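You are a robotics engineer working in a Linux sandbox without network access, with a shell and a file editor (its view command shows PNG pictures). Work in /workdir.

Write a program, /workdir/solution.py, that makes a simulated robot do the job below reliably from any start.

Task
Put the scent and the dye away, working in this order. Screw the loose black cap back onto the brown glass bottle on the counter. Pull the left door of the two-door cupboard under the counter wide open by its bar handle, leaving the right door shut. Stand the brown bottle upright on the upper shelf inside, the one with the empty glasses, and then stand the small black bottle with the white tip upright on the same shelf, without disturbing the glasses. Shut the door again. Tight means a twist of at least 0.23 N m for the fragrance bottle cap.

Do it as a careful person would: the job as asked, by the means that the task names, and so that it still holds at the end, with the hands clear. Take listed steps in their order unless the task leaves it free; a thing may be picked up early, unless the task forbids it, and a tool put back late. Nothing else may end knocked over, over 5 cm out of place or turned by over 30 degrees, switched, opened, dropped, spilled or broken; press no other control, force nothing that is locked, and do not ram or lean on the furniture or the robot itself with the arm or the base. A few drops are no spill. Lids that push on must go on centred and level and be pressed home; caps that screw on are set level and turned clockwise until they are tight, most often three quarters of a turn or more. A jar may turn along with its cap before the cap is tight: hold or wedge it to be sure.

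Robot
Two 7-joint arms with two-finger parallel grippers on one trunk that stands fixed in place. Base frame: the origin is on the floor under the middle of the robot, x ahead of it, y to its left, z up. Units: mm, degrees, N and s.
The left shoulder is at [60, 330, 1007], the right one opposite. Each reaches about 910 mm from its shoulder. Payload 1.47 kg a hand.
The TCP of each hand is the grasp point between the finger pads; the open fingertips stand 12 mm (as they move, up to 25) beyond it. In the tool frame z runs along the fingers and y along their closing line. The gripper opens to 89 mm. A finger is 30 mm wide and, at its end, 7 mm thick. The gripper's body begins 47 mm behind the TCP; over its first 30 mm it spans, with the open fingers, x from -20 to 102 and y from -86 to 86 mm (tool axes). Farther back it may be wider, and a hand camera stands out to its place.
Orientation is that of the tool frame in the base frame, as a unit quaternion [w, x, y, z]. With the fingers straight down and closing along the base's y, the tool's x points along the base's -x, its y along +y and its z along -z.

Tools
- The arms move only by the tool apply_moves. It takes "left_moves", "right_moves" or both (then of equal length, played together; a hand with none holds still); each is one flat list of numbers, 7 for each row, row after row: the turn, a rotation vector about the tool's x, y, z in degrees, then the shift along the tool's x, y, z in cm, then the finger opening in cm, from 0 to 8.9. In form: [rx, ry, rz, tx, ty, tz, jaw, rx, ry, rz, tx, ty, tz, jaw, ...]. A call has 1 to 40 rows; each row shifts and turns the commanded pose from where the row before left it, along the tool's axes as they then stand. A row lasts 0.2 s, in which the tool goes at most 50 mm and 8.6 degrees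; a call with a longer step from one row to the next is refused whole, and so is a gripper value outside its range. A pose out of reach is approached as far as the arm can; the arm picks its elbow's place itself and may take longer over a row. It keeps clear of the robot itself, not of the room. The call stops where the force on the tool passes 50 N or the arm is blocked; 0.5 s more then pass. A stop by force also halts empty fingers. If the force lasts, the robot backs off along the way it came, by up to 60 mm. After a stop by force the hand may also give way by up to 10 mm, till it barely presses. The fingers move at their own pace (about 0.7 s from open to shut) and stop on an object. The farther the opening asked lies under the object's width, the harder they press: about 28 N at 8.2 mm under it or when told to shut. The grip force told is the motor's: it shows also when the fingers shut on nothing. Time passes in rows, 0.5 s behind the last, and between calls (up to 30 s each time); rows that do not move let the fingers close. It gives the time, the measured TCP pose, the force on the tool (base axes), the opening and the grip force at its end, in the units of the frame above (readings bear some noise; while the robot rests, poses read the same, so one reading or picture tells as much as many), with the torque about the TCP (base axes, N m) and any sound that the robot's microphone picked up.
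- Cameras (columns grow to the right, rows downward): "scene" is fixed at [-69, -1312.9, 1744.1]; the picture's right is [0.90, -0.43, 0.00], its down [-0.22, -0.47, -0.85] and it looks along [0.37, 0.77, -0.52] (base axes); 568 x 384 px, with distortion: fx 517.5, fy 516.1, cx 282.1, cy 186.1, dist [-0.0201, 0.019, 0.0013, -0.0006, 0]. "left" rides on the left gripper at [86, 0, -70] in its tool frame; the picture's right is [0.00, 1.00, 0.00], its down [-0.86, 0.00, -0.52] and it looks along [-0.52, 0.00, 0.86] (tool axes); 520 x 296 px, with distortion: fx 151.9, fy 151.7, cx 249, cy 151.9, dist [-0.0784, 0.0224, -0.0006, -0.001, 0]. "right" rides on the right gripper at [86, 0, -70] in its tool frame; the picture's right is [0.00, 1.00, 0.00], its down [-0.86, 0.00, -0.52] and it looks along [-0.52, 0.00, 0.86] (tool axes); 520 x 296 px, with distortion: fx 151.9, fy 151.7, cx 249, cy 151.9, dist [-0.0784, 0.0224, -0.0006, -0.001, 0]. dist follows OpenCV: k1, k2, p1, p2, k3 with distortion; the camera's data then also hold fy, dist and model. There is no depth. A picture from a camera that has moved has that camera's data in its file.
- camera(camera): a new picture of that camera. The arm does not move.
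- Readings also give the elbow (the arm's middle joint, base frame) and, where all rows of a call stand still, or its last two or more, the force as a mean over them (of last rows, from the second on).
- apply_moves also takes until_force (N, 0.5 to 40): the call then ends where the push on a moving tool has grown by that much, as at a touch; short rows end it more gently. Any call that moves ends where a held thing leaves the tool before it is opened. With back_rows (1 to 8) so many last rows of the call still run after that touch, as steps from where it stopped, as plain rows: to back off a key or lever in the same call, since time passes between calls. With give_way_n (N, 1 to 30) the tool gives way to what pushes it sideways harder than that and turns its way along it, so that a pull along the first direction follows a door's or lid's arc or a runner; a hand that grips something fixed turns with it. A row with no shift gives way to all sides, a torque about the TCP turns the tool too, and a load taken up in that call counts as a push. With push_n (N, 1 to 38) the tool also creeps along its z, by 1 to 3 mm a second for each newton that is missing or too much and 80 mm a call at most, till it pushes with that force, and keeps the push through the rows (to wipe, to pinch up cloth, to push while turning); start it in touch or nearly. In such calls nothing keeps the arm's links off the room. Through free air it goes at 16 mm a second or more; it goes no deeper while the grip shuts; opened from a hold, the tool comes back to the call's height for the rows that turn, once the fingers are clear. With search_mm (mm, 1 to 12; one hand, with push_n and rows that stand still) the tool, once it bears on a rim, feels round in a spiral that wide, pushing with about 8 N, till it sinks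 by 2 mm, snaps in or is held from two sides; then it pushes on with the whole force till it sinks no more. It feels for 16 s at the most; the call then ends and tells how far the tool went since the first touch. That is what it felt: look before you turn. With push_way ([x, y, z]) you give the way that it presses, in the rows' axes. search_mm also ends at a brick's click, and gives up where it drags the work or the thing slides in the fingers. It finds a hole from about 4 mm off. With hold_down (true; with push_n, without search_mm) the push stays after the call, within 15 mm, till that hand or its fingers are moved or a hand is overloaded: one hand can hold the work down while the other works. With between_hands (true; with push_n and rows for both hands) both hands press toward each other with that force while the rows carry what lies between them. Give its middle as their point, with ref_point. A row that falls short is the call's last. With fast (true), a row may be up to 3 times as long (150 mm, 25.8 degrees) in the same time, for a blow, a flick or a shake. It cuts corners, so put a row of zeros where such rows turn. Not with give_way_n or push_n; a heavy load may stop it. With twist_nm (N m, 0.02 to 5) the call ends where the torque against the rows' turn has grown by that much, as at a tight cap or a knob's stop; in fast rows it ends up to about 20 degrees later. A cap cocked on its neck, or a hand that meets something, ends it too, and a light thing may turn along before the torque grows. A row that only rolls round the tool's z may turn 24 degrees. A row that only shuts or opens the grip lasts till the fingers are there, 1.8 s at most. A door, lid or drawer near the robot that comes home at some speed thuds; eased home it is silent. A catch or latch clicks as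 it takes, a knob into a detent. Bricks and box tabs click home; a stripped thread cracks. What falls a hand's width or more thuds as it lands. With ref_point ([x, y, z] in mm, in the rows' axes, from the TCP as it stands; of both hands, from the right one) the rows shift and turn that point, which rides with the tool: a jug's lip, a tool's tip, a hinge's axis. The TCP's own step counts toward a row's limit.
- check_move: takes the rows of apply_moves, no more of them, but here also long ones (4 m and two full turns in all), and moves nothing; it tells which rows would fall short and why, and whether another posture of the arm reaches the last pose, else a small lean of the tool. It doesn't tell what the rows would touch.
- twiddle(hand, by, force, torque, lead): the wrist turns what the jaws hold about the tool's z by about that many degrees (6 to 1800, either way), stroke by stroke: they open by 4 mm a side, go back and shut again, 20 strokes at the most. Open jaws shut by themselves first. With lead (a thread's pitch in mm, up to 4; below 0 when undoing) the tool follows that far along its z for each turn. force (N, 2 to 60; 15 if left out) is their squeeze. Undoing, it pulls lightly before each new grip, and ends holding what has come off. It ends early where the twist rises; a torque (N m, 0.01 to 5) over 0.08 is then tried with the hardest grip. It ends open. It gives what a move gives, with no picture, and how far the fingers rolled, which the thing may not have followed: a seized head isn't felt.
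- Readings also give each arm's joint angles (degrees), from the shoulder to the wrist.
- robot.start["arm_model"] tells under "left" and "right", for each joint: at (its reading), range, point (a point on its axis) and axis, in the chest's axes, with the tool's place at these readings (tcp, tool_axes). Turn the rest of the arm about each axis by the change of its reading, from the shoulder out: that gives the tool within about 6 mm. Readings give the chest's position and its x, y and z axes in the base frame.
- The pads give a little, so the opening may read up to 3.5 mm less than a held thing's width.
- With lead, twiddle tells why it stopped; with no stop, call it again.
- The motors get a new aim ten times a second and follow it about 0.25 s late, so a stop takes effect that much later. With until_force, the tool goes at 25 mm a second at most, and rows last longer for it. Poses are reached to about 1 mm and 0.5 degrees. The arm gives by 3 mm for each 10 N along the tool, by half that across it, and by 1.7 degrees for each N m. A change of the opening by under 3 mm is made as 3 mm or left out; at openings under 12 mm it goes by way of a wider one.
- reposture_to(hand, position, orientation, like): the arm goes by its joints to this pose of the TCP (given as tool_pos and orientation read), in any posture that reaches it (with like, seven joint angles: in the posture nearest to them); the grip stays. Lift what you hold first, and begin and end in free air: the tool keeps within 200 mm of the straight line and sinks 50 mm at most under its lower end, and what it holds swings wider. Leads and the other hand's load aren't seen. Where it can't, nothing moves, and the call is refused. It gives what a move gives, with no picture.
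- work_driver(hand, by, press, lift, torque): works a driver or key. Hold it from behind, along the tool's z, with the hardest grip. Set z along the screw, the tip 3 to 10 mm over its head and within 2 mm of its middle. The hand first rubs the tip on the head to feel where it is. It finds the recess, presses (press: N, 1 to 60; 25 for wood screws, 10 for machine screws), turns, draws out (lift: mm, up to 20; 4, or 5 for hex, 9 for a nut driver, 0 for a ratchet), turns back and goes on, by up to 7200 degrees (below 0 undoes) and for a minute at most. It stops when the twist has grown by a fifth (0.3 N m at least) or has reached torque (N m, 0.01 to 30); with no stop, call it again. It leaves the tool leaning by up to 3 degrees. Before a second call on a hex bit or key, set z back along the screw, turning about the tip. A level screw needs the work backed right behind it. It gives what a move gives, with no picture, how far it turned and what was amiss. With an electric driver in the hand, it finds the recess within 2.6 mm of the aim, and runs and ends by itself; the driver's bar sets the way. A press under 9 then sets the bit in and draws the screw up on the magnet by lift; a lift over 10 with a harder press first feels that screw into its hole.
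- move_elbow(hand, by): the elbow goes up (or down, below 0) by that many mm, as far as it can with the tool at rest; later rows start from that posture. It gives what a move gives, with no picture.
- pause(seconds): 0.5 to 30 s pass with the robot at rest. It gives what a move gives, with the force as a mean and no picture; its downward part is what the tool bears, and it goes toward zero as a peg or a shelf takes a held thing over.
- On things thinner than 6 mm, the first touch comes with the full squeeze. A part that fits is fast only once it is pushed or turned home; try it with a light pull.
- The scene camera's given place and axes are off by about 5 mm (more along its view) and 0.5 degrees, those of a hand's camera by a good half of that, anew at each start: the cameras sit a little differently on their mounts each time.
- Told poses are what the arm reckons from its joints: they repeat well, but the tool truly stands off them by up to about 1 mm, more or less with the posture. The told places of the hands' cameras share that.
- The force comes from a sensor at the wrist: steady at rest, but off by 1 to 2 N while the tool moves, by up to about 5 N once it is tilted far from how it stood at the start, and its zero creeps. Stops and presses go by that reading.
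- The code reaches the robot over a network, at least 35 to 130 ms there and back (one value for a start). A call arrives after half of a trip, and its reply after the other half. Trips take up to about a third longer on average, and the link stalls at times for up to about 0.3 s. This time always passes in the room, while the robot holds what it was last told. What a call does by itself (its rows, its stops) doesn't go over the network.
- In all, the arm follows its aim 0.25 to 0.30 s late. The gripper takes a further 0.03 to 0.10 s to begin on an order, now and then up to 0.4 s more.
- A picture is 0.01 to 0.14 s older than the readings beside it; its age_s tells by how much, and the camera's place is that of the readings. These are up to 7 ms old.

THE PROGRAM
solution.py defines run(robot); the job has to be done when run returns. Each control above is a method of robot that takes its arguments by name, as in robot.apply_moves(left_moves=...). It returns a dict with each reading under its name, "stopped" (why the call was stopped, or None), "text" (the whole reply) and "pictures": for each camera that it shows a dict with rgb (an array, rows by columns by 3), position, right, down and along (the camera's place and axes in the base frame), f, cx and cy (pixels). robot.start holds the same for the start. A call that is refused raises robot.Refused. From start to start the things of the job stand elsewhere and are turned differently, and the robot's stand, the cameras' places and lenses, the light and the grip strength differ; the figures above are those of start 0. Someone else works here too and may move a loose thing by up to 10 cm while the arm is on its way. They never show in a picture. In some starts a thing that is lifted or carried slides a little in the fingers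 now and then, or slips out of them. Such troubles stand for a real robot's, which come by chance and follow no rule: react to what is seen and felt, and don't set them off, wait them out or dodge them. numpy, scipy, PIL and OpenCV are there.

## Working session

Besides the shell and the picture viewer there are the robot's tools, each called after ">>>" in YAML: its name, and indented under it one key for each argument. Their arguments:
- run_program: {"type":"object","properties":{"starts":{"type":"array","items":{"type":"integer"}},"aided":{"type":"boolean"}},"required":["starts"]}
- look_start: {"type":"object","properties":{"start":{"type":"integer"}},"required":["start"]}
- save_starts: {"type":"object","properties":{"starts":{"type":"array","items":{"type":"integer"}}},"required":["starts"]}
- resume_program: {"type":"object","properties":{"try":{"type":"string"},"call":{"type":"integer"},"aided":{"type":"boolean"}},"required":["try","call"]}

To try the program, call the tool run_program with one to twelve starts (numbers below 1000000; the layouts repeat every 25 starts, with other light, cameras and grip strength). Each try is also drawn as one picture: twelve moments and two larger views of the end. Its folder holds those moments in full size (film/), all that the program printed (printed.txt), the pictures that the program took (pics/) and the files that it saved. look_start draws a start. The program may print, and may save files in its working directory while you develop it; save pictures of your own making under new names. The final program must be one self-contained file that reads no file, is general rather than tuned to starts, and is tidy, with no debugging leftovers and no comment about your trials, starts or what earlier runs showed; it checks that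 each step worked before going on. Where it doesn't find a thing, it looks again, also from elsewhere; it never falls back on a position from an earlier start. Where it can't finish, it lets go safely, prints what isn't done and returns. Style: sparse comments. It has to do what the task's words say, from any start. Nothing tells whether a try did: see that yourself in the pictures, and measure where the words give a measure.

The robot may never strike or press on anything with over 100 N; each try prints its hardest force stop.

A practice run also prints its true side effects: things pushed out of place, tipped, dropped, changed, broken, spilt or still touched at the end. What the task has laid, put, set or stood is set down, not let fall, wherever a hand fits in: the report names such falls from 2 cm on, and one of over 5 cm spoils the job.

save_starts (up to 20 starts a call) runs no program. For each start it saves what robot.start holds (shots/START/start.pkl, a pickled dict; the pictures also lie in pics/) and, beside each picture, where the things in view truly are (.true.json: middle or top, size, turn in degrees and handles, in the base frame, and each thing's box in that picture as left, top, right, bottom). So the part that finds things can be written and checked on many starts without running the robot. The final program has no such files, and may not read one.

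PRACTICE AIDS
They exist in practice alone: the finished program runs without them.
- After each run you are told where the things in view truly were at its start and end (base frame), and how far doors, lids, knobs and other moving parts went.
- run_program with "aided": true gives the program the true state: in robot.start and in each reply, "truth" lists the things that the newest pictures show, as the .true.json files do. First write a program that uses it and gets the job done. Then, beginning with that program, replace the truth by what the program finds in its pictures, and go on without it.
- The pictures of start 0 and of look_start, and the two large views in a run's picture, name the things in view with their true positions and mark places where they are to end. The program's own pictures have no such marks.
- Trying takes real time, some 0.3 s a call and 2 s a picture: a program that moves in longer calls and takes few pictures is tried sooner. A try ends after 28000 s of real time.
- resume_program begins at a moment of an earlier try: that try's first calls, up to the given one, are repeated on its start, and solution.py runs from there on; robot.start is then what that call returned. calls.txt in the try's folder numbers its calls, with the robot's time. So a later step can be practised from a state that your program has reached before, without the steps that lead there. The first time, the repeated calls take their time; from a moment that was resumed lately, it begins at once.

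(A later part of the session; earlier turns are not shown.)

>>> run_program:
  starts: [2,3,7,8,9,11]

```text
start 2: the program ran to its end; ended at 611 s after 290 calls; force stops 0; side effects: none; picture: runs/020_start2/film.png
truly, at the start (base frame, mm): lemon fragrance bottle middle [565.0, 49.0, 960.0], turned 38.0 degrees; left wax counter cupboard door middle [582.0, 36.0, 510.0], turned to 0.0 degrees (shut 0.0, open 94.0); dye bottle middle [717.0, 80.0, 954.0], turned -90.0 degrees; fragrance bottle cap middle [660.0, -170.0, 919.0], turned -90.0 degrees
truly, at the end (base frame, mm): left wax counter cupboard door middle [582.0, 36.0, 510.0], turned to 0.0 degrees (shut 0.0, open 94.0); right wax counter cupboard door middle [582.0, -349.0, 510.0], turned to 0.0 degrees (shut 0.0, open 94.0)
truly, parts that move: left wax counter cupboard door turns from 0 (shut) to 94 (open) degrees: 0 at the start, 0 to 92 on the way, 0 at the end; right wax counter cupboard door turns from 0 (shut) to 94 (open) degrees: 0 at the start, 0 to 0 on the way, 0 at the end; second wax counter drawer slides from 0 (shut) to 475 (open) mm: 0 at the start, 0 to 0 on the way, 0 at the end; third wax counter drawer slides from 0 (shut) to 475 (open) mm: 0 at the start, 0 to 0 on the way, 0 at the end; top wax counter drawer slides from 0 (shut) to 475 (open) mm: 0 at the start, 0 to 0 on the way, 0 at the end
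Trouble: the door did not get there.
Trouble: the door did not get there.
Trouble: the door did not get there.
Trouble: the door did not get there.
Not done: shutting the door.

start 3: the program ran to its end; ended at 546 s after 266 calls; force stops 0; side effects: none; picture: runs/020_start3/film.png
truly, at the start (base frame, mm): lemon fragrance bottle middle [799.0, -125.0, 960.0], turned -23.0 degrees; left wax counter cupboard door middle [632.0, 86.0, 510.0], turned to 0.0 degrees (shut 0.0, open 94.0); dye bottle middle [758.0, 130.0, 954.0], turned -90.0 degrees
truly, at the end (base frame, mm): left wax counter cupboard door middle [632.0, 86.0, 510.0], turned to -0.0 degrees (shut 0.0, open 94.0); right wax counter cupboard door middle [632.0, -299.0, 510.0], turned to 0.0 degrees (shut 0.0, open 94.0)
truly, parts that move: left wax counter cupboard door turns from 0 (shut) to 94 (open) degrees: 0 at the start, 0 to 91.2 on the way, -0 at the end; right wax counter cupboard door turns from 0 (shut) to 94 (open) degrees: 0 at the start, 0 to 0 on the way, 0 at the end; top wax counter drawer slides from 0 (shut) to 475 (open) mm: 0 at the start, 0 to 0 on the way, 0 at the end
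Trouble: the door did not get there.
Trouble: the door did not get there.
Trouble: the door did not get there.
Trouble: the door did not get there.
Not done: shutting the door.

start 7: the program ran to its end; ended at 93 s after 41 calls; force stops 3, the hardest at 63 N; side effects: oil lemon is still touched; oil lemon/cap is still touched; picture: runs/020_start7/film.png
truly, at the start (base frame, mm): lemon fragrance bottle middle [801.0, 54.0, 960.0], turned 74.0 degrees; left wax counter cupboard door middle [532.0, -14.0, 510.0], turned to 0.0 degrees (shut 0.0, open 94.0); dye bottle middle [610.0, 131.0, 954.0], turned -90.0 degrees; dropper cap middle [610.0, 131.0, 989.0], turned -90.0 degrees; fragrance bottle cap middle [610.0, -220.0, 919.0], turned -90.0 degrees
truly, at the end (base frame, mm): lemon fragrance bottle middle [625.0, -169.0, 964.0], turned 71.0 degrees; left wax counter cupboard door middle [532.0, -14.0, 510.0], turned to 0.0 degrees (shut 0.0, open 94.0); dye bottle middle [610.0, 131.0, 954.0], turned -90.0 degrees; fragrance bottle cap middle [631.0, -189.0, 1008.0], turned 154.0 degrees; decoration mould middle [843.0, -223.0, 921.0], turned -78.0 degrees; candle wick middle [887.0, -16.0, 973.0], turned 30.0 degrees; dropper cap middle [610.0, 131.0, 989.0], turned -90.0 degrees; candle wick middle [903.0, -30.0, 973.0], turned -90.0 degrees; wick tin middle [903.0, -14.0, 940.0], turned -90.0 degrees; candle wick middle [902.0, 2.0, 973.0], turned -10.0 degrees; candle wick middle [919.0, -14.0, 973.0], turned -50.0 degrees
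truly, parts that move: left wax counter cupboard door turns from 0 (shut) to 94 (open) degrees: 0 at the start, 0 to 0 on the way, 0 at the end; top wax counter drawer slides from 0 (shut) to 475 (open) mm: 0 at the start, 0 to 0 on the way, 0 at the end
Trouble: the cap did not sink onto the neck.
Trouble: the right hand was stopped (stopped in row 5 (right hand): the force on the tool passed its limit at 63 N (the readings are from after the stop); the commanded pose is now the measured one).
Trouble: the cap was not found.
Trouble: the right hand was stopped (stopped in row 2 (right hand): the force on the tool passed its limit at 60 N (the readings are from after the stop); the commanded pose is now the measured one).
Trouble: the cap was not found.
Trouble: the right hand was stopped (stopped in row 2 (right hand): the force on the tool passed its limit at 60 N (the readings are from after the stop); the commanded pose is now the measured one).
Trouble: the cap was not found.
Trouble: no way was found to set the cap down.
Not done: setting the cap on, tightening the cap, opening the door, shelving the brown bottle, shelving the dye, shutting the door.

start 8: the program ran to its end; ended at 624 s after 291 calls; force stops 0; side effects: oil lemon tipped; picture: runs/020_start8/film.png
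truly, at the start (base frame, mm): lemon fragrance bottle middle [835.0, 66.0, 960.0], turned 96.0 degrees; left wax counter cupboard door middle [632.0, -64.0, 510.0], turned to 0.0 degrees (shut 0.0, open 94.0); dye bottle middle [747.0, -20.0, 954.0], turned -90.0 degrees
truly, at the end (base frame, mm): left wax counter cupboard door middle [632.0, -64.0, 510.0], turned to 0.0 degrees (shut 0.0, open 94.0); right wax counter cupboard door middle [632.0, -449.0, 510.0], turned to 0.0 degrees (shut 0.0, open 94.0)
truly, parts that move: left wax counter cupboard door turns from 0 (shut) to 94 (open) degrees: 0 at the start, 0 to 90.5 on the way, 0 at the end; top wax counter drawer slides from 0 (shut) to 475 (open) mm: 0 at the start, 0 to 0 on the way, 0 at the end; second wax counter drawer slides from 0 (shut) to 475 (open) mm: 0 at the start, 0 to 0 on the way, 0 at the end; right wax counter cupboard door turns from 0 (shut) to 94 (open) degrees: 0 at the start, 0 to 0 on the way, 0 at the end; third wax counter drawer slides from 0 (shut) to 475 (open) mm: 0 at the start, 0 to 0 on the way, 0 at the end
Trouble: the door did not get there.
Trouble: the door did not get there.
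Trouble: the door did not get there.
Trouble: the door did not get there.
Not done: shutting the door.

start 9: the program ran to its end; ended at 311 s after 143 calls; force stops 0; side effects: none; picture: runs/020_start9/film.png
truly, at the start (base frame, mm): lemon fragrance bottle middle [722.0, -126.0, 960.0], turned 33.0 degrees; left wax counter cupboard door middle [582.0, 36.0, 510.0], turned to 0.0 degrees (shut 0.0, open 94.0); dye bottle middle [611.0, 80.0, 954.0], turned -90.0 degrees; dropper cap middle [611.0, 80.0, 989.0], turned -90.0 degrees
truly, at the end (base frame, mm): lemon fragrance bottle middle [658.0, 54.0, 569.0], turned 94.0 degrees; left wax counter cupboard door middle [582.0, 36.0, 510.0], turned to -0.0 degrees (shut 0.0, open 94.0); dye bottle middle [693.0, -67.0, 564.0], turned -75.0 degrees; fragrance bottle cap middle [658.0, 54.0, 615.0], turned -164.0 degrees; decoration mould middle [844.0, -274.0, 921.0], turned -78.0 degrees
truly, parts that move: left wax counter cupboard door turns from 0 (shut) to 94 (open) degrees: 0 at the start, 0 to 92.6 on the way, -0 at the end; right wax counter cupboard door turns from 0 (shut) to 94 (open) degrees: 0 at the start, 0 to 0 on the way, 0 at the end; second wax counter drawer slides from 0 (shut) to 475 (open) mm: 0 at the start, 0 to 0 on the way, 0 at the end; third wax counter drawer slides from 0 (shut) to 475 (open) mm: 0 at the start, 0 to 0 on the way, 0 at the end; top wax counter drawer slides from 0 (shut) to 475 (open) mm: 0 at the start, 0 to 0 on the way, 0 at the end
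Trouble: the bar is not in the fingers.
Done.

start 11: the program ran to its end; ended at 337 s after 139 calls; force stops 0; side effects: none; picture: runs/020_start11/film.png
truly, at the start (base frame, mm): lemon fragrance bottle middle [791.0, -137.0, 960.0], turned 166.0 degrees; left wax counter cupboard door middle [582.0, -64.0, 510.0], turned to 0.0 degrees (shut 0.0, open 94.0); dye bottle middle [660.0, 166.0, 954.0], turned -90.0 degrees
truly, at the end (base frame, mm): lemon fragrance bottle middle [655.0, -7.0, 569.0], turned 154.0 degrees; left wax counter cupboard door middle [582.0, -64.0, 510.0], turned to 0.0 degrees (shut 0.0, open 94.0); dye bottle middle [692.0, -86.0, 564.0], turned -46.0 degrees; fragrance bottle cap middle [655.0, -7.0, 615.0], turned 21.0 degrees; dropper cap middle [692.0, -86.0, 599.0], turned -46.0 degrees
truly, parts that move: left wax counter cupboard door turns from 0 (shut) to 94 (open) degrees: 0 at the start, 0 to 89.9 on the way, 0 at the end; right wax counter cupboard door turns from 0 (shut) to 94 (open) degrees: 0 at the start, 0 to 0 on the way, 0 at the end; second wax counter drawer slides from 0 (shut) to 475 (open) mm: 0 at the start, 0 to 0 on the way, 0 at the end; third wax counter drawer slides from 0 (shut) to 475 (open) mm: 0 at the start, 0 to 0 on the way, 0 at the end; top wax counter drawer slides from 0 (shut) to 475 (open) mm: 0 at the start, 0 to 0 on the way, 0 at the end
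Done.
```

```bash
cat /tmp/ma.txt /tmp/mb.txt
```

```text
0 Done.  sim 259 calls 123 rep 13 pics 10 door 88 gap (5.8, 41, 1) lean 26 cpu 74 [0] fetch-bottle-r [69] [37] [48] [38] [23] [44]
1 Done.  sim 229 calls 118 rep 10 pics 11 door 88 gap (5.4, 43, 1) lean 21 cpu 40 [0] fetch-bottle-r fetch-cap-r [69] [28] [44] [40] [23] [24]
2 Done.  sim 209 calls 106 rep 12 pics 8 door 88 gap (3.9, 97, 1) lean 17 cpu 43 [0] [39] [27] [45] [39] [26] [32]
3 Done.  sim 202 calls 102 rep 2 pics 11 door 88 gap (4.0, 93, 1) lean 0 cpu 72 [0] fetch-bottle-r fetch-cap-r [72] [28] [25] [23] [22] [33]
5 Done.  sim 287 calls 140 rep 17 pics 11 door 88 gap (3.2, 52, 1) lean 21 cpu 111 [0] to set the bottle down:4.3 fetch-bottle-l fetch-cap-l [73] [45] [37] to the bottle:4.6 [66] [24] [42]
6 Trouble: no way was found to the cap. Trouble: no way was found to the cap. Trouble: no way was found to the cap. Trouble: no way was found to the cap. Not done: setting the cap on, tightening the cap, opening the door, shelving the brown bottle, shelving the dye, shutting the door.  sim 3 calls 1 rep 0 pics 0 door 0 gap (74.7, 0, 0) lean 0 cpu 16 [0] [3] [0] [0] [0] [0] [0] [0] [0]
7 Done.  sim 277 calls 137 rep 23 pics 10 door 67 gap (4.6, 35, 1) lean 27 cpu 89 [0] fetch-bottle-r [58] [28] [43] [45] to the dye:5.6 [65] [38]
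8 Done.  sim 278 calls 141 rep 20 pics 11 door 88 gap (5.4, 44, 1) lean 27 cpu 92 [0] fetch-bottle-l fetch-cap-r [78] [28] [46] [42] [43] [41]
9 Done.  sim 260 calls 133 rep 21 pics 10 door 88 gap (4.0, 124, 1) lean 28 cpu 84 [0] fetch-bottle-r [60] [27] [37] [46] [52] [38]
10 Done.  sim 251 calls 125 rep 17 pics 10 door 67 gap (2.3, 35, 1) lean 28 cpu 84 [0] fetch-bottle-r [57] [27] [23] [47] to the dye:5.9 [66] [31]
11 Done.  sim 233 calls 117 rep 12 pics 10 door 88 gap (2.3, 39, 1) lean 7 cpu 104 [0] fetch-bottle-l [69] [26] short55 short55 short55 [23] [39] [39] [37]
12 Done.  sim 228 calls 123 rep 17 pics 9 door 88 gap (2.3, 47, 1) lean 17 cpu 96 [0] fetch-cap-r [70] [28] [44] [40] [23] [24]
13 Done.  sim 277 calls 138 rep 23 pics 10 door 67 gap (2.3, 35, 1) lean 27 cpu 74 [0] fetch-bottle-r [57] [27] [41] [43] to the dye:5.6 [72] [37]
14 Done.  sim 253 calls 123 rep 11 pics 11 door 88 gap (3.9, 114, 1) lean 27 cpu 40 [0] fetch-bottle-l fetch-cap-r [79] [28] [44] [46] [24] [32]
15 Done.  sim 190 calls 93 rep 0 pics 9 door 88 gap (3.2, 37, 1) lean 0 cpu 52 [0] fetch-cap-r [58] [33] [26] [26] [24] [24]
16 Done.  sim 211 calls 106 rep 4 pics 11 door 88 gap (3.9, 97, 1) lean 0 cpu 84 [0] fetch-bottle-r fetch-cap-r [71] [28] [43] [23] [21] [24]
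17 Done.  sim 244 calls 117 rep 11 pics 10 door 88 gap (5.0, 108, 1) lean 16 cpu 116 [0] to set the bottle down:4.5 fetch-bottle-r [59] [33] [27] [24] [53] [48]
18 Done.  sim 229 calls 117 rep 10 pics 11 door 88 gap (3.9, 108, 1) lean 0 cpu 85 [0] fetch-bottle-r fetch-cap-r [70] [42] [47] [23] [24] [24]
19 Trouble: no way was found to the cap. Trouble: no way was found to the cap. Trouble: no way was found to the cap. Trouble: no way was found to the cap. Not done: setting the cap on, tightening the cap, opening the door, shelving the brown bottle, shelving the dye, shutting the door.  sim 124 calls 79 rep 2 pics 10 door 0 gap (14.6, 3, 1) lean 0 cpu 59 [0] to set the bottle down:4.4 fetch-bottle-r fetch-cap-r [56] [0] fetch-cap-r [22] [0] fetch-cap-r [22] [0] fetch-cap-r [24] [0]
20 Trouble: the cap did not sink onto the neck. Done.  sim 291 calls 153 rep 14 pics 14 door 88 gap (3.9, 144, 1) lean 27 cpu 95 [0] fetch-bottle-r fetch-cap-r [71] [6] [41] [28] [61] [40] [21] [24]
21 Done.  sim 214 calls 111 rep 5 pics 11 door 88 gap (2.3, 43, 1) lean 0 cpu 104 [0] fetch-bottle-r fetch-cap-r [70] [26] [43] [25] [24] [26]
22 Done.  sim 237 calls 116 rep 12 pics 10 door 88 gap (2.3, 38, 1) lean 11 cpu 106 [0] fetch-bottle-r [64] [25] [50] [43] [20] [34]
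23 Done.  sim 220 calls 105 rep 7 pics 10 door 67 gap (2.3, 35, 1) lean 28 cpu 105 [0] fetch-bottle-r [58] [27] [23] [25] to the dye:5.1 [49] [38]
24 Done.  sim 243 calls 130 rep 16 pics 11 door 88 gap (3.6, 51, 1) lean 27 cpu 70 [0] fetch-bottle-r fetch-cap-r [81] [28] [50] [40] [21] [24]
```

```bash
cd /workdir; ls; ls runs | tail -30; wc -l dev/src/*.py; cat dev/mk.sh; cat dev/dbg.py
```

```text
__pycache__
dev
pics
runs
shots
solution.py
start0
003_start0
004_start0
005_start20
006_start20
007_start20
008_start4
009_start4
010_start4
011_start4
012_start4
013_start4
015_start1
015_start4
016_start1
016_start4
017_start1
018_start1
019_start11
019_start2
019_start3
019_start7
019_start8
019_start9
020_start11
020_start2
020_start3
020_start7
020_start8
020_start9
  299 dev/src/a_model.py
  161 dev/src/b_plan.py
   91 dev/src/c_body.py
  297 dev/src/d_sight.py
  307 dev/src/e_work.py
  374 dev/src/f_job.py
 1529 total
#!/bin/bash
# usage: mk.sh [extra files]
cd /workdir; cat dev/src/*.py "$@" > solution.py; python3 -c "import runpy; runpy.run_path('solution.py')['run']" && wc -l solution.py; python3 -m pyflakes solution.py 2>/dev/null | head


import pickle, time
np.set_printoptions(precision=1, suppress=True, linewidth=220)
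def extra_text(r): return [l for l in r['text'].split('\n') if l and not l.startswith(('left_','right_','chest','time_s','right joints','left joints'))]
_call = Body.call
def _logged(self, tool, **k):
    t = time.time()
    self.n = getattr(self, 'n', 0) + 1
    try:
        out = _call(self, tool, **k)
    except Trouble as e:
        print('   #', self.n, tool, 'REFUSED', e); raise
    r = self.now
    h = k.get('hand') or ('left' if 'left_moves' in k else 'right' if 'right_moves' in k else getattr(self, 'lasthand', 'right'))
    self.lasthand = h
    kk = {a: b for a, b in k.items() if a not in ('left_moves', 'right_moves', 'hand', 'position', 'orientation', 'like')}
    n = len(k.get(h + '_moves', [])) // 7
    dev = ' dev %.1f' % np.abs(np.array(k['like']) - r[h + '_joint angles']).max() if 'like' in k else ''
    if VERBOSE: print(f"   #{self.n} t{r['time_s']} {tool[:6]} {h[0]}{n or ''} {kk or ''}{dev} p{r[h+'_tool_pos']} F{r[h+'_force']} T{r[h+'_wrist_torque']} w{r[h+'_gripper_width']}/{r[h+'_grip_force']:.0f}", (r['stopped'] or '')[:70], *[l[:150] for l in extra_text(r) if l != r['stopped']][:3])
    return out
Body.call = _logged
VERBOSE = True
def truth(b, cam='scene', key='fragr'):
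    b.n = getattr(b, 'n', 0) + 1
    r = b.robot.camera(camera=cam)
    print('   truth', [(t['name'][:5] + t['name'][-3:], t['centre'], t.get('yaw'), t.get('tilt')) for t in r.get('truth', []) if key in t['name']])
    return {t['name']: t for t in r.get('truth', [])}
def settle(b, h, pose, n=2):
    for k in range(n):
        if np.linalg.norm(b.pose(h)[0] - pose[0]) > .15: b.move(h, [pose], 20)
def meet(a, c):
    A = np.array([a[1][:2, 1], c[1][:2, 1]])
    return np.linalg.solve(A, [A[0] @ a[0][:2], A[1] @ c[0][:2]])
_look, _approach, _survey, _down, _view = Job.look, Job.approach, Job.survey, Job.set_down, Job.view
def _places(self): return {n: f.round(1)[:2].tolist() for n, f in self.things.items()}
def _look2(self, hand, wanted, again=True):
    try: return _look(self, hand, wanted, again)
    finally: print('   look', self.body.n, wanted, _places(self))
def _survey2(self, pictures=None):
    try: return _survey(self, pictures)
    finally: print('   survey', self.cupboard and (self.cupboard.hinge, round(float(self.cupboard.yaw), 1)), _places(self))
def _approach2(self, plans, purpose):
    p = _approach(self, plans, purpose)
    print(f'  > {p.hand} {purpose} n{len(plans)} cost {p.cost:.1f} lead {bool(p.lead)} tag {np.round(p.tag) if p.tag is not None else ""} q {np.degrees(p.joints[0]).round()} dev {np.degrees(np.abs(self.body.joints(p.hand) - p.joints[0]).max()):.1f}')
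    return p
def _down2(self, hand, plans):
    _down(self, hand, plans)
    if self.body.pose(hand)[0][2] < 800: self.view(hand)
def _view2(self, camera, pictures=None):
    if not pictures: self.body.n = getattr(self.body, 'n', 0) + 1
    return _view(self, camera, pictures)
Job.look, Job.approach, Job.survey, Job.set_down, Job.view = _look2, _approach2, _survey2, _down2, _view2
_run = run
def run(robot):
    import sys, io
    class Tee:
        def __init__(s): s.log = open('log.txt', 'w'); s.out = sys.stdout; s.buf = ''
        def write(s, t):
            s.log.write(t); s.log.flush(); s.buf += t
            while '\n' in s.buf:
                l, s.buf = s.buf.split('\n', 1)
                if not l.startswith('  '): s.out.write(l + '\n')
        def flush(s): s.out.flush()
    sys.stdout = Tee()
    _run(robot)
MODEL = {'left': {'at': [51.9, -19.96, -15.7, 94.14, -5.48, 105.12, -144.34], 'range': [[-175.0, 175.0], [-116.0, 118.0], [-175.0, 175.0], [-3.0, 181.0], [-175.0, 175.0], [-95.0, 178.0], [-175.0, 175.0]], 'point': [[60.0, 330.0, 0.0], [60.0, 330.0, 0.0], [-1.7, 408.7, 275.4], [38.8, 380.1, 292.6], [295.5, 205.0, 456.2], [295.5, 205.0, 456.2], [357.1, 160.7, 359.1]], 'axis': [[0.0, 0.0, -1.0], [0.787, 0.617, 0.0], [0.2107, -0.2687, -0.9399], [0.6007, 0.7941, -0.0924], [-0.7844, 0.5631, -0.26], [0.5832, 0.8123, -0.0002], [0.0009, -0.0004, 1.0]], 'slides': [False, False, False, False, False, False, False], 'tcp': [357.0, 160.7, 209.3], 'tool_axes': [[-1.0, 0.0003, 0.0009], [0.0003, 1.0, 0.0004], [-0.0009, 0.0004, -1.0]]}, 'right': {'at': [65.69, -24.05, -24.82, 95.97, -10.21, 105.78, -140.08], 'range': [[-175.0, 175.0], [-116.0, 118.0], [-175.0, 175.0], [-3.0, 181.0], [-175.0, 175.0], [-95.0, 178.0], [-175.0, 175.0]], 'point': [[60.0, -330.0, 0.0], [60.0, -330.0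, 0.0], [10.8, -438.8, 267.6], [48.8, -408.2, 287.0], [294.2, -220.5, 453.9], [294.2, -220.5, 453.9], [352.5, -171.6, 356.9]], 'axis': [[0.0, 0.0, 1.0], [-0.9113, 0.4117, 0.0], [-0.1678, -0.3714, 0.9132], [-0.6694, 0.723, 0.171], [0.7373, 0.618, 0.273], [-0.6425, 0.7663, 0.0005], [0.0005, 0.0011, -1.0]], 'slides': [False, False, False, False, False, False, False], 'tcp': [352.6, -171.4, 207.1], 'tool_axes': [[-1.0, -0.001, -0.0005], [-0.001, 1.0, 0.0011], [0.0005, 0.0011, -1.0]]}}
def resumed(robot):
    if 'arm_model' not in robot.start: robot.start['arm_model'] = MODEL
    return Body(robot)
```

```bash
cd /workdir; cat dev/src/a_model.py dev/src/b_plan.py
```

```text
"""Cap the scent bottle, open the cupboard, shelve scent and dye, shut the door (mm, degrees, N)."""
from collections import namedtuple

import cv2
import numpy as np
from scipy import ndimage, optimize
from scipy.sparse.csgraph import dijkstra
from scipy.spatial.transform import Rotation

HANDS = ('left', 'right')
UP = np.array([0., 0., 1.])

# Furniture measures. Cupboard frame: origin under the left door's hinge, u inward, v to the left.
TOP, SHELF, DECK = 910., 520., 740.
TOP_U, TOP_V, TOP_THICK = (-40., 588.), (-790., 510.), 40.
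DOOR_WIDTH, DOOR_THICK = 385., 19.
BAR_U, BAR_V, RIGHT_BAR_V, BAR_Z = -38., -349., -422., (660., 832.)
DECK_X, DECK_Y = (-130., 161.), (-455., 455.)

# Radius and height of the things and of their parts, and the balls (height, radius) that stand for them when held.
SIZE = {'bottle': (23.5, 104.), 'dye': (14., 95.), 'cap': (14., 18.)}
BULK = {'bottle': [(23.5, 70), (14, 104)], 'dye': [(14, 63), (10, 92)], 'cap': [(14, 18)]}
BALLS = {'bottle': [(28, 25), (55, 25), (88, 17)], 'dye': [(18, 15), (40, 15), (62, 15), (84, 12)], 'cap': [(12, 9)]}

# Arm hull as capsules: link, both ends from the shoulder with all joints at zero, radius.
HULL = [(0, (0, 0, -240), (0, 0, 0), 52), (0, (0, 50, 0), (0, 50, 0), 52),
        (1, (0, 80, 0), (0, 80, 125), 50), (1, (0, 40, 125), (0, 0, 125), 52), (1, (0, 0, 165), (0, 0, 200), 50),
        (2, (25, 20, 245), (52, 28, 293), 50), (2, (52, -15, 293), (52, -15, 293), 48),
        (3, (52, -62, 293), (-25, -60, 395), 46), (3, (-25, 0, 380), (-25, 0, 480), 47),
        (4, (-25, 0, 520), (-25, -55, 600), 42), (4, (-25, -52, 635), (-25, -52, 635), 41),
        (5, (-25, 0, 635), (-25, 32, 635), 42), (5, (-63, 22, 637), (-101, 0, 635), 44),
        (5, (-101, 0, 668), (-101, 0, 700), 42), (6, (-101, 0, 735), (-101, 0, 735), 44)]
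PALM = [(0, y, -118, 37) for y in (-20, 20)] + [(0, y, -88, 32) for y in (-24, 0, 24)] + \
       [(x, y, -59, 13) for x in (-10, 10) for y in (-36, -12, 12, 36)] + \
       [(-42, y, z, 16) for y in (-8, 8) for z in (-113, -90)] + [(92, 0, -78, 19), (68, 0, -98, 10), (50, 0, -111, 10)]
ARM_MARGIN, PALM_MARGIN = 10., 3.


class Trouble(Exception):
    """A step did not work out."""


def rot_z(angle):
    a = np.radians(np.asarray(angle, float))
    c, s, o = np.cos(a), np.sin(a), np.zeros_like(a)
    return np.stack([c, -s, o, s, c, o, o, o, o + 1], -1).reshape(a.shape + (3, 3))


def aim(yaw, pitch, roll=0.):
    """Tool axes pointing along yaw, pitch below level; the camera is on top at roll 0."""
    c, s = np.cos(np.radians(pitch)), np.sin(np.radians(pitch))
    return rot_z(yaw) @ np.array([[s, 0, c], [0, -1, 0], [c, 0, -s]]) @ rot_z(roll)


def bearing(v):
    return np.degrees(np.arctan2(v[1], v[0]))


def turn_between(R0, R1):
    """Rotation vectors (base axes, radians) that take R0 to R1."""
    E = R1 @ np.swapaxes(R0, -1, -2)
    v = np.stack([E[..., 2, 1] - E[..., 1, 2], E[..., 0, 2] - E[..., 2, 0], E[..., 1, 0] - E[..., 0, 1]], -1) / 2
    s = np.linalg.norm(v, axis=-1, keepdims=True)
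    return v * np.arctan2(s, (np.trace(E, axis1=-2, axis2=-1)[..., None] - 1) / 2) / np.maximum(s, 1e-12)


def between(a, b, n):
    """n poses from just after pose a up to pose b."""
    w = Rotation.from_matrix(b[1] @ a[1].T).as_rotvec()
    return [(a[0] + (b[0] - a[0]) * f, Rotation.from_rotvec(w * f).as_matrix() @ a[1]) for f in np.arange(1, n + 1) / n]


def spaced(poses, step, turn):
    """Poses along the given ones, from after the first on, with steps no longer than given."""
    out = []
    for a, b in zip(poses, poses[1:]):
        out += between(a, b, int(span(a, b, step, turn)) + 1)
    return out


def span(a, b, step, turn):
    return max(np.linalg.norm(b[0] - a[0]) / step, np.degrees(Rotation.from_matrix(b[1] @ a[1].T).magnitude()) / turn)


def thinned(poses):
    """The poses after the first, without those that one row can skip."""
    out = poses[:1]
    for pose, after in zip(poses[1:], poses[2:]):
        if span(out[-1], after, 45, 7) >= 1:
            out.append(pose)
    return out[1:] + poses[-1:]


def tip_reach(jaw):
    """How far the fingertips stand beyond the TCP."""
    return np.sqrt(55. ** 2 - ((jaw - 18) / 2) ** 2) - 30


def finger_balls(jaw):
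    tip, half = tip_reach(jaw), jaw / 2
    side = [(x, half + dy, tip - dz, 7) for x in (-8, 8) for dy, dz in ((3, 7), (4, 19), (6, 31))]
    side += [(0, half + 13, tip - 46, 13), (0, half + 28, tip - 62, 13), (0, half / 2 + 36, -74, 12)]
    return np.array(side + [(x, -y, z, r) for x, y, z, r in side])


def block(centre, yaw, half, z, radius=0., handle=False):
    """An upright box with rounded sides. The fingers may touch a handle."""
    return centre[0], centre[1], np.cos(np.radians(yaw)), np.sin(np.radians(yaw)), *half, *z, radius, handle


def post(foot, radius, height):
    return block(foot, 0, (0, 0), (foot[2], foot[2] + height), radius)


def distance_to(X, blocks):
    x, y, z = np.ascontiguousarray(np.moveaxis(X, -1, 0), np.float32)
    best = np.full(x.shape, 1e8, np.float32)
    for cx, cy, c, s, hx, hy, z0, z1, radius, _ in np.array(blocks, np.float32):
        dx, dy = x - cx, y - cy
        a, b = np.maximum(np.abs(dx * c + dy * s) - hx, 0), np.maximum(np.abs(dy * c - dx * s) - hy, 0)
        flat = np.maximum(np.sqrt(a * a + b * b) - radius, 0)
        best = np.minimum(best, flat ** 2 + np.maximum(np.maximum(z0 - z, z - z1), 0) ** 2)
    return np.sqrt(best)


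class Cupboard:
    """The counter with its cupboard, placed by the left door's hinge and its inward direction."""

    def __init__(self, x, y, yaw):
        self.hinge, self.yaw = np.array([x, y, 0.]), yaw

    def at(self, u, v, z, door=0.):
        return self.hinge + np.stack(np.broadcast_arrays(u, v, z), -1) @ rot_z(self.yaw - door).T

    def local(self, p):
        return (p - self.hinge) @ rot_z(self.yaw)

    def bears(self, p, margin):
        u, v, _ = self.local(p)
        return TOP_U[0] + margin < u < TOP_U[1] - margin and TOP_V[0] + margin < v < TOP_V[1] - margin

    def box(self, u, v, z, door=0., handle=False):
        return block(self.at(np.mean(u), np.mean(v), 0, door), self.yaw - door,
                     (np.ptp(u) / 2, np.ptp(v) / 2), z, 0., handle)

    def blocks(self, door):
        bar = (BAR_U - 6, 0)
        return [self.box(TOP_U, TOP_V, (TOP - TOP_THICK - 2, TOP)),
                self.box((DOOR_THICK, 590), (-20, 515), (0, 870)), self.box((-44, 20), (50, 515), (0, 830)),
                self.box((0, 590), (-785, -DOOR_WIDTH), (0, 870)),
                self.box(bar, (RIGHT_BAR_V - 6, RIGHT_BAR_V + 6), BAR_Z),
                self.box((30, 590), (-400, 0), (0, SHELF)), self.box((20, 590), (-400, 0), (848, 870)),
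                self.box((215, 590), (-400, 0), (SHELF, SHELF + 100)),
                self.box((590, 900), (-2000, 900), (0, 2500)), self.box((-2000, 900), (515, 900), (0, 2500)),
                self.box((330, 590), TOP_V, (1230, 1650)), self.box((-2000, 900), (-2000, -1100), (0, 1050)),
                self.box((0, DOOR_THICK), (-DOOR_WIDTH, 0), (150, 868), door),
                self.box(bar, (BAR_V - 6, BAR_V + 6), BAR_Z, door, handle=True),
                block((np.mean(DECK_X), 0), 0, (np.ptp(DECK_X) / 2, DECK_Y[1]), (680, DECK)),
                post((0, 0, 0), 110, 700), post((-100, 0, DECK), 45, 1000)]

    def widest(self, gap):
        """How far the door opens before it comes within gap of the robot's platform."""
        for door in np.arange(0, 90.1, .25):
            edge = self.at(np.array([0, DOOR_THICK, BAR_U - 6]), np.array([-DOOR_WIDTH, -DOOR_WIDTH, BAR_V]), 0, door)
            if ((edge[:, 0] < DECK_X[1] + gap) & (np.abs(edge[:, 1]) < DECK_Y[1] + gap)).any():
                break
        return door


class Arm:
    """Batch kinematics (joints in radians) and hull of one arm."""

    def __init__(self, model, chest):
        P, A = np.array(model['point'], float), np.array(model['axis'], float)
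        A /= np.linalg.norm(A, axis=1)[:, None]
        tcp, T = np.array(model['tcp'], float), np.array(model['tool_axes'], float).T
        for i in range(7):
            R = Rotation.from_rotvec(-np.radians(model['at'][i]) * A[i]).as_matrix()
            P[i + 1:], A[i + 1:] = (P[i + 1:] - P[i]) @ R.T + P[i], A[i + 1:] @ R.T
            tcp, T = R @ (tcp - P[i]) + P[i], R @ T
        self.points, self.axes = np.vstack([P, tcp]) + chest, A
        self.tool = Rotation.from_matrix(T).as_matrix()
        self.skew = np.array([np.cross(np.eye(3), a) for a in A])
        self.low, self.high = np.radians(np.array(model['range']).T)
        self.shoulder = self.points[0]
        self.hull = [[] for _ in range(7)]
        for link, a, b, r in HULL:
            for x in np.linspace(a, b, int(np.ceil(np.linalg.norm(np.subtract(a, b)) / r)) + 1):
                self.hull[link].append([*(x + self.shoulder - self.points[link]), r + ARM_MARGIN])

    def frames(self, q):
        q = np.atleast_2d(q)
        o, R = np.empty((len(q), 8, 3)), np.empty((len(q), 8, 3, 3))
        M, x = np.eye(3), self.shoulder
        for i, K in enumerate(self.skew):
            a = q[:, i, None, None]
            M = M @ (np.eye(3) + np.sin(a) * K + (1 - np.cos(a)) * (K @ K))
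            o[:, i], R[:, i] = x, M
            x = x + M @ (self.points[i + 1] - self.points[i])
        o[:, 7], R[:, 7] = x, M @ self.tool
        return o, R

    def poses(self, q):
        o, R = self.frames(q)
        return o[:, 7], R[:, 7]

    def jacobian(self, q):
        o, R = self.frames(q)
        w = np.einsum('nijk,ik->nij', R[:, :7], self.axes)
        return o[:, 7], R[:, 7], np.concatenate([np.cross(w, o[:, 7:] - o[:, :7]) / 300, w], 2)

    def solve(self, q, p, R, rounds, damping=1e-4):
        """Least joint motion to the poses, as the arm itself moves; gives joints and the miss in mm."""
        q = np.atleast_2d(q)
        for i in range(rounds + 1):
            x, M, J = self.jacobian(q)
            miss = np.concatenate([(p - x) / 300, turn_between(M, R)], 1)
            if i == rounds or np.abs(miss).max() < 2e-4:
                return q, np.linalg.norm(miss, axis=1) * 300
            d = (J @ np.linalg.solve(np.swapaxes(J, 1, 2) @ J + damping * np.eye(6), miss[..., None]))[..., 0]
            q = np.clip(q + d / np.maximum(1, np.abs(d).max(1, keepdims=True) / .6), self.low, self.high)

    def agility(self, q):
        J = self.jacobian(q)[2]
        return np.sqrt(np.abs(np.linalg.eigvalsh(np.swapaxes(J, 1, 2) @ J)[:, 0]))

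    def slack(self, q):
        return np.degrees(np.minimum(q - self.low, self.high - q).min(-1))


class Space:
    """One arm with its jaw opening and load among blocks and the other arm's balls."""

    def __init__(self, arm, jaw, blocks, other=None, load=None):
        self.arm, self.other, self.load = arm, other, load
        self.fixed, self.handles = [b for b in blocks if not b[-1]], [b for b in blocks if b[-1]]
        fingers = finger_balls(jaw)
        self.hand = np.vstack([np.array(PALM) + (0, 0, 0, PALM_MARGIN), fingers] + ([load.balls()] if load else []))
        self.parts = [np.array(h) for h in arm.hull] + [self.hand]
        self.link = np.concatenate([[i] * len(part) for i, part in enumerate(self.parts)])
        self.radius = np.concatenate([part[:, 3] for part in self.parts])
        self.first_palm = len(self.link) - len(self.hand)
        self.first_finger = self.first_palm + len(PALM)

    def centres(self, q):
        o, R = self.arm.frames(q)
        return np.concatenate([o[:, i, None] + part[:, :3] @ np.swapaxes(R[:, i], 1, 2)
                               for i, part in enumerate(self.parts)], 1)

    def balls(self, q):
        return np.c_[self.centres(q)[0], self.radius]

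    def outer_gaps(self, X, first):
        """Gaps of the balls from number first on, with centres X, to all that is not this arm."""
        d = distance_to(X, self.fixed)
        if self.handles:
            n = self.first_finger - first
            d[:, :n] = np.minimum(d[:, :n], distance_to(X[:, :n], self.handles))
        if self.other is not None:
            B = self.other.astype(np.float32)
            flat = X.reshape(-1, 3).astype(np.float32)
            near = ((flat > (B[:, :3] - B[:, 3:]).min(0) - 130) & (flat < (B[:, :3] + B[:, 3:]).max(0) + 130)).all(1)
            x = flat[near]
            square = (x * x).sum(1)[:, None] - 2 * x @ B[:, :3].T + (B[:, :3] ** 2).sum(1)
            apart = np.full(len(flat), 1e3, np.float32)
            apart[near] = (np.sqrt(np.abs(square)) - B[:, 3]).min(1)
            d = np.minimum(d, apart.reshape(d.shape))
        return d - self.radius[first:]

    def hand_gap(self, p, R):
        return self.outer_gaps(p[:, None] + self.hand[:, :3] @ np.swapaxes(R, 1, 2), self.first_palm).min(1)

    def gaps(self, q):
        """Smallest gap of links, palm and fingers with load, for each posture."""
        X = self.centres(q)
        first = np.argmax(self.link == 1)
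        d = self.outer_gaps(X[:, first:], first)
        out = np.minimum.reduceat(d, [0, self.first_palm - first, self.first_finger - first], 1)
        X = X.astype(np.float32)
        for link, below in ((4, 1), (5, 2), (6, 3), (7, 4)):
            a, b = self.link == link, self.link <= below
            A, B = X[:, a], X[:, b]
            square = (A * A).sum(2)[:, :, None] - 2 * A @ np.swapaxes(B, 1, 2) + (B * B).sum(2)[:, None]
            own = (np.sqrt(np.abs(square)) - self.radius[a, None] - self.radius[b]).min((1, 2))
            out[:, 0] = np.minimum(out[:, 0], own + ARM_MARGIN)
        return out


class Load:
    """A held thing: its foot and its up direction in the tool's axes."""

    def __init__(self, name, foot, up):
        self.name, self.foot, self.up = name, foot, up

    def balls(self):
        return np.array([[*(self.foot + self.up * z), r] for z, r in BALLS[self.name]])

    def lean(self, R):
        return np.degrees(np.arccos(np.clip((R @ self.up)[..., 2], -1, 1)))


RNG = np.random.default_rng(1)
SEED_RANGE = np.radians([[-110, -60, -110, 30, -170, -80, -160], [110, 90, 110, 160, 170, 140, 160]])
JOINT_WEIGHT = np.array([1.5, 1.5, 1.2, 1.2, .8, .8, .5])


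def hardship(arm, q, gaps):
    """Penalty terms per posture for nearness to things, to joint limits and to singularities."""
    return np.c_[np.exp(-gaps / (25, 15, 12)) * (1.5, 1, 1), np.exp(-arm.slack(q) / 12), 2 * np.exp(-arm.agility(q) / .05)]


def drive(spaces, P, R, q):
    """Take each posture along its tool path; gives the numbers, joints and hardship of those that stay clear."""
    arm = spaces[0].arm
    rows, Q, worst = np.arange(len(q)), q[:, None], np.zeros((len(q), 5))
    for t, space in enumerate(spaces):
        q, miss = arm.solve(Q[:, -1], P[rows, t], R[rows, t], 5)
        gaps = space.gaps(q)
        ok = (miss < 1) & (arm.slack(q) > 3) & (np.abs(q - Q[:, -1]).max(1) < .7) & (gaps.min(1) > 0)
        worst = np.maximum(worst, hardship(arm, q, gaps))
        rows, Q, worst = rows[ok], np.concatenate([Q, q[:, None]], 1)[ok], worst[ok]
        if not len(rows):
            break
    return rows, Q[:, 1:], worst.sum(1)


def leads(start, p, R, height):
    """Tool paths from the pose start to each of the poses p, R that arch toward the height."""
    f = np.linspace(0, 1, 19)[1:, None]
    share = f * f * (3 - 2 * f)
    arch = 3 * f * (1 - f) * ((1 - f) * max(height - start[0][2], 0) + f * np.maximum(height - p[:, None, 2:], 0))
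    turns = Rotation.from_matrix(R @ start[1].T).as_rotvec()[:, None] * share
    return (start[0] + (p[:, None] - start[0]) * share + arch * UP,
            Rotation.from_rotvec(turns.reshape(-1, 3)).as_matrix().reshape(len(p), -1, 3, 3) @ start[1])


def options(spaces, paths, extra, near, travel, tries=2400, keep=240):
    """Rank ways to run one of the tool paths (lists of poses, one space for each pose) from the posture near.

    Gives (cost, path number, joints along it, tool poses that lead there or None), cheapest first."""
    arm = spaces[0].arm
    P, R = np.array([[p for p, _ in path] for path in paths]), np.array([[r for _, r in path] for path in paths])
    extra = np.broadcast_to(extra, len(paths))
    alive = np.flatnonzero(np.linalg.norm(P - 247 * R[..., 2] - arm.shoulder, axis=2).max(1) < 725)
    for t, space in enumerate(spaces):
        if len(alive):
            alive = alive[space.hand_gap(P[alive, t], R[alive, t]) > 0]
    if not len(alive):
        return []
    found = []

    def effort(q):
        return .15 * np.linalg.norm((q - near) * JOINT_WEIGHT, axis=-1)

    def add(q, which, surcharge, lead):
        rows, Q, cost = drive(spaces, P[which], R[which], q)
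        found.extend((c + effort(way[0]) + extra[which[i]] + surcharge[i], which[i], way, lead(i))
                     for c, i, way in zip(cost, rows, Q))

    which = np.resize(RNG.permutation(alive), min(tries, 60 * len(alive)))
    q, miss = arm.solve(RNG.uniform(*SEED_RANGE, (len(which), 7)), P[which, 0], R[which, 0], 18, 1e-3)
    ok = (miss < 3) & (arm.slack(q) > 3)
    q, which = q[ok], which[ok]
    if len(q):
        gaps = spaces[0].gaps(q)
        guess = hardship(arm, q, gaps).sum(1) + effort(q) + extra[which] + RNG.uniform(0, .7, len(q))
        order = [i for i in np.argsort(guess) if gaps[i].min() > 0]
        for first in range(0, len(order), keep):
            part = order[first:first + keep]
            add(q[part], which[part], np.full(len(part), 1.), lambda i: None)
            if len(found) > keep // 3:
                break

    promise = extra + 20 + RNG.uniform(0, .5, len(paths))
    for cost, i, _, _ in found:
        promise[i] = min(promise[i], cost)
    which = alive[np.argsort(promise[alive])[:keep // 2]]
    start = [part[0] for part in arm.poses(near)]
    for number, height in enumerate((0, TOP + 220, TOP + 450)):
        X, M = leads(start, P[which, 0], R[which, 0], height)
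        rows, Q, cost = drive([travel] * X.shape[1], X, M, np.tile(near, (len(which), 1)))
        if len(rows):
            add(Q[:, -1], which[rows], .3 * cost + .1 * number, lambda i: list(zip(X[rows[i]], M[rows[i]])))
            which = np.delete(which, rows[cost < 1.5])
        if not len(which):
            break
    return sorted(found, key=lambda option: option[0])


def rehearse(space, q, poses):
    """The joints with which the arm runs along the poses from the posture q, or None if it would not stay clear."""
    arm, path = space.arm, [q]
    for p, R in spaced([[part[0] for part in arm.poses(q)]] + list(poses), 20, 6):
        q, miss = arm.solve(path[-1], p, R, 4)
        if miss[0] > 2:
            return None
        path.append(q[0])
    gaps = space.gaps(np.array(path))
    return path if (gaps > np.minimum(gaps[0] - 2, 0)).all() else None


def line(q0, q1, step=.05):
    return np.linspace(q0, q1, int(np.linalg.norm((q1 - q0) * JOINT_WEIGHT) / step) + 2)


def route(space, q0, q1, lean=28.):
    """A clear joint path from q0 to q1 that keeps a load upright, or None (two random trees, then short cuts)."""
    arm, load = space.arm, space.load
    ends = np.array([q0, q1])
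    end_gaps = space.gaps(ends)
    if load:
        lean = max(lean, load.lean(arm.poses(ends)[1]).max() + 3)

    def apart(a, b):
        return np.linalg.norm((a[:, None] - b) * JOINT_WEIGHT, axis=2)

    def clear(q):
        need = np.minimum(wanted, (np.minimum(end_gaps, wanted) - 2 + 40 * apart(q, ends)[..., None]).min(1))
        ok = (space.gaps(q) > need).all(1) & (arm.slack(q) > min(2, arm.slack(ends).min() - .5))
        return ok & (load.lean(arm.poses(q)[1]) < lean) if load else ok

    def levelled(q):
        p, R = arm.poses(q)
        axis = np.cross(R @ load.up, UP)
        axis *= (np.radians(load.lean(R)) / np.maximum(np.linalg.norm(axis, axis=1), 1e-9))[:, None]
        return arm.solve(q, p, Rotation.from_rotvec(axis).as_matrix() @ R, 4, 1e-2)[0]

    def grown(tree, goals):
        nearest = apart(goals, tree[0]).argmin(1)
        way = goals - tree[0][nearest]
        way *= .06 / np.maximum(np.linalg.norm(way * JOINT_WEIGHT, axis=1, keepdims=True), .36)
        steps = tree[0][nearest, None] + way[:, None] * np.arange(1, 7)[:, None]
        free = np.cumprod(clear(steps.reshape(-1, 7)).reshape(-1, 6), 1).sum(1)
        return np.vstack([tree[0], steps[free > 1, free[free > 1] - 1]]), np.r_[tree[1], nearest[free > 1]]

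    def branch(tree, i):
        return [tree[0][i]] + (branch(tree, tree[1][i]) if i else [])

    def shortened(path):
        for _ in range(60):
            i, j = np.sort(RNG.choice(len(path), 2, replace=False))
            cut = line(path[i], path[j])
            if len(cut) < j - i and clear(cut).all():
                path = np.vstack([path[:i], cut, path[j + 1:]])
        return path

    for wanted, rounds in ((22, 14), (10, 30)):
        trees, tried = [(ends[:1], [0]), (ends[1:], [0])], set()
        for _ in range(rounds):
            distance = apart(trees[0][0], trees[1][0])
            pairs = [(i, distance[i].argmin()) for i in np.argsort(distance.min(1))]
            for i, j in [pair for pair in pairs if pair not in tried][:3]:
                tried.add((i, j))
                if clear(line(trees[0][0][i], trees[1][0][j])).all():
                    stops = branch(trees[0], i)[::-1] + branch(trees[1], j)
                    return shortened(np.vstack([q0] + [line(a, b)[1:] for a, b in zip(stops, stops[1:])]))
            nodes = np.vstack([tree[0] for tree in trees])
            goals = nodes[RNG.integers(len(nodes), size=30)] + RNG.normal(0, .5, (30, 7)) * RNG.uniform(.2, 1.3, (30, 1))
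            trees = [grown(tree, levelled(goals) if load else goals) for tree in trees]
    return None
```

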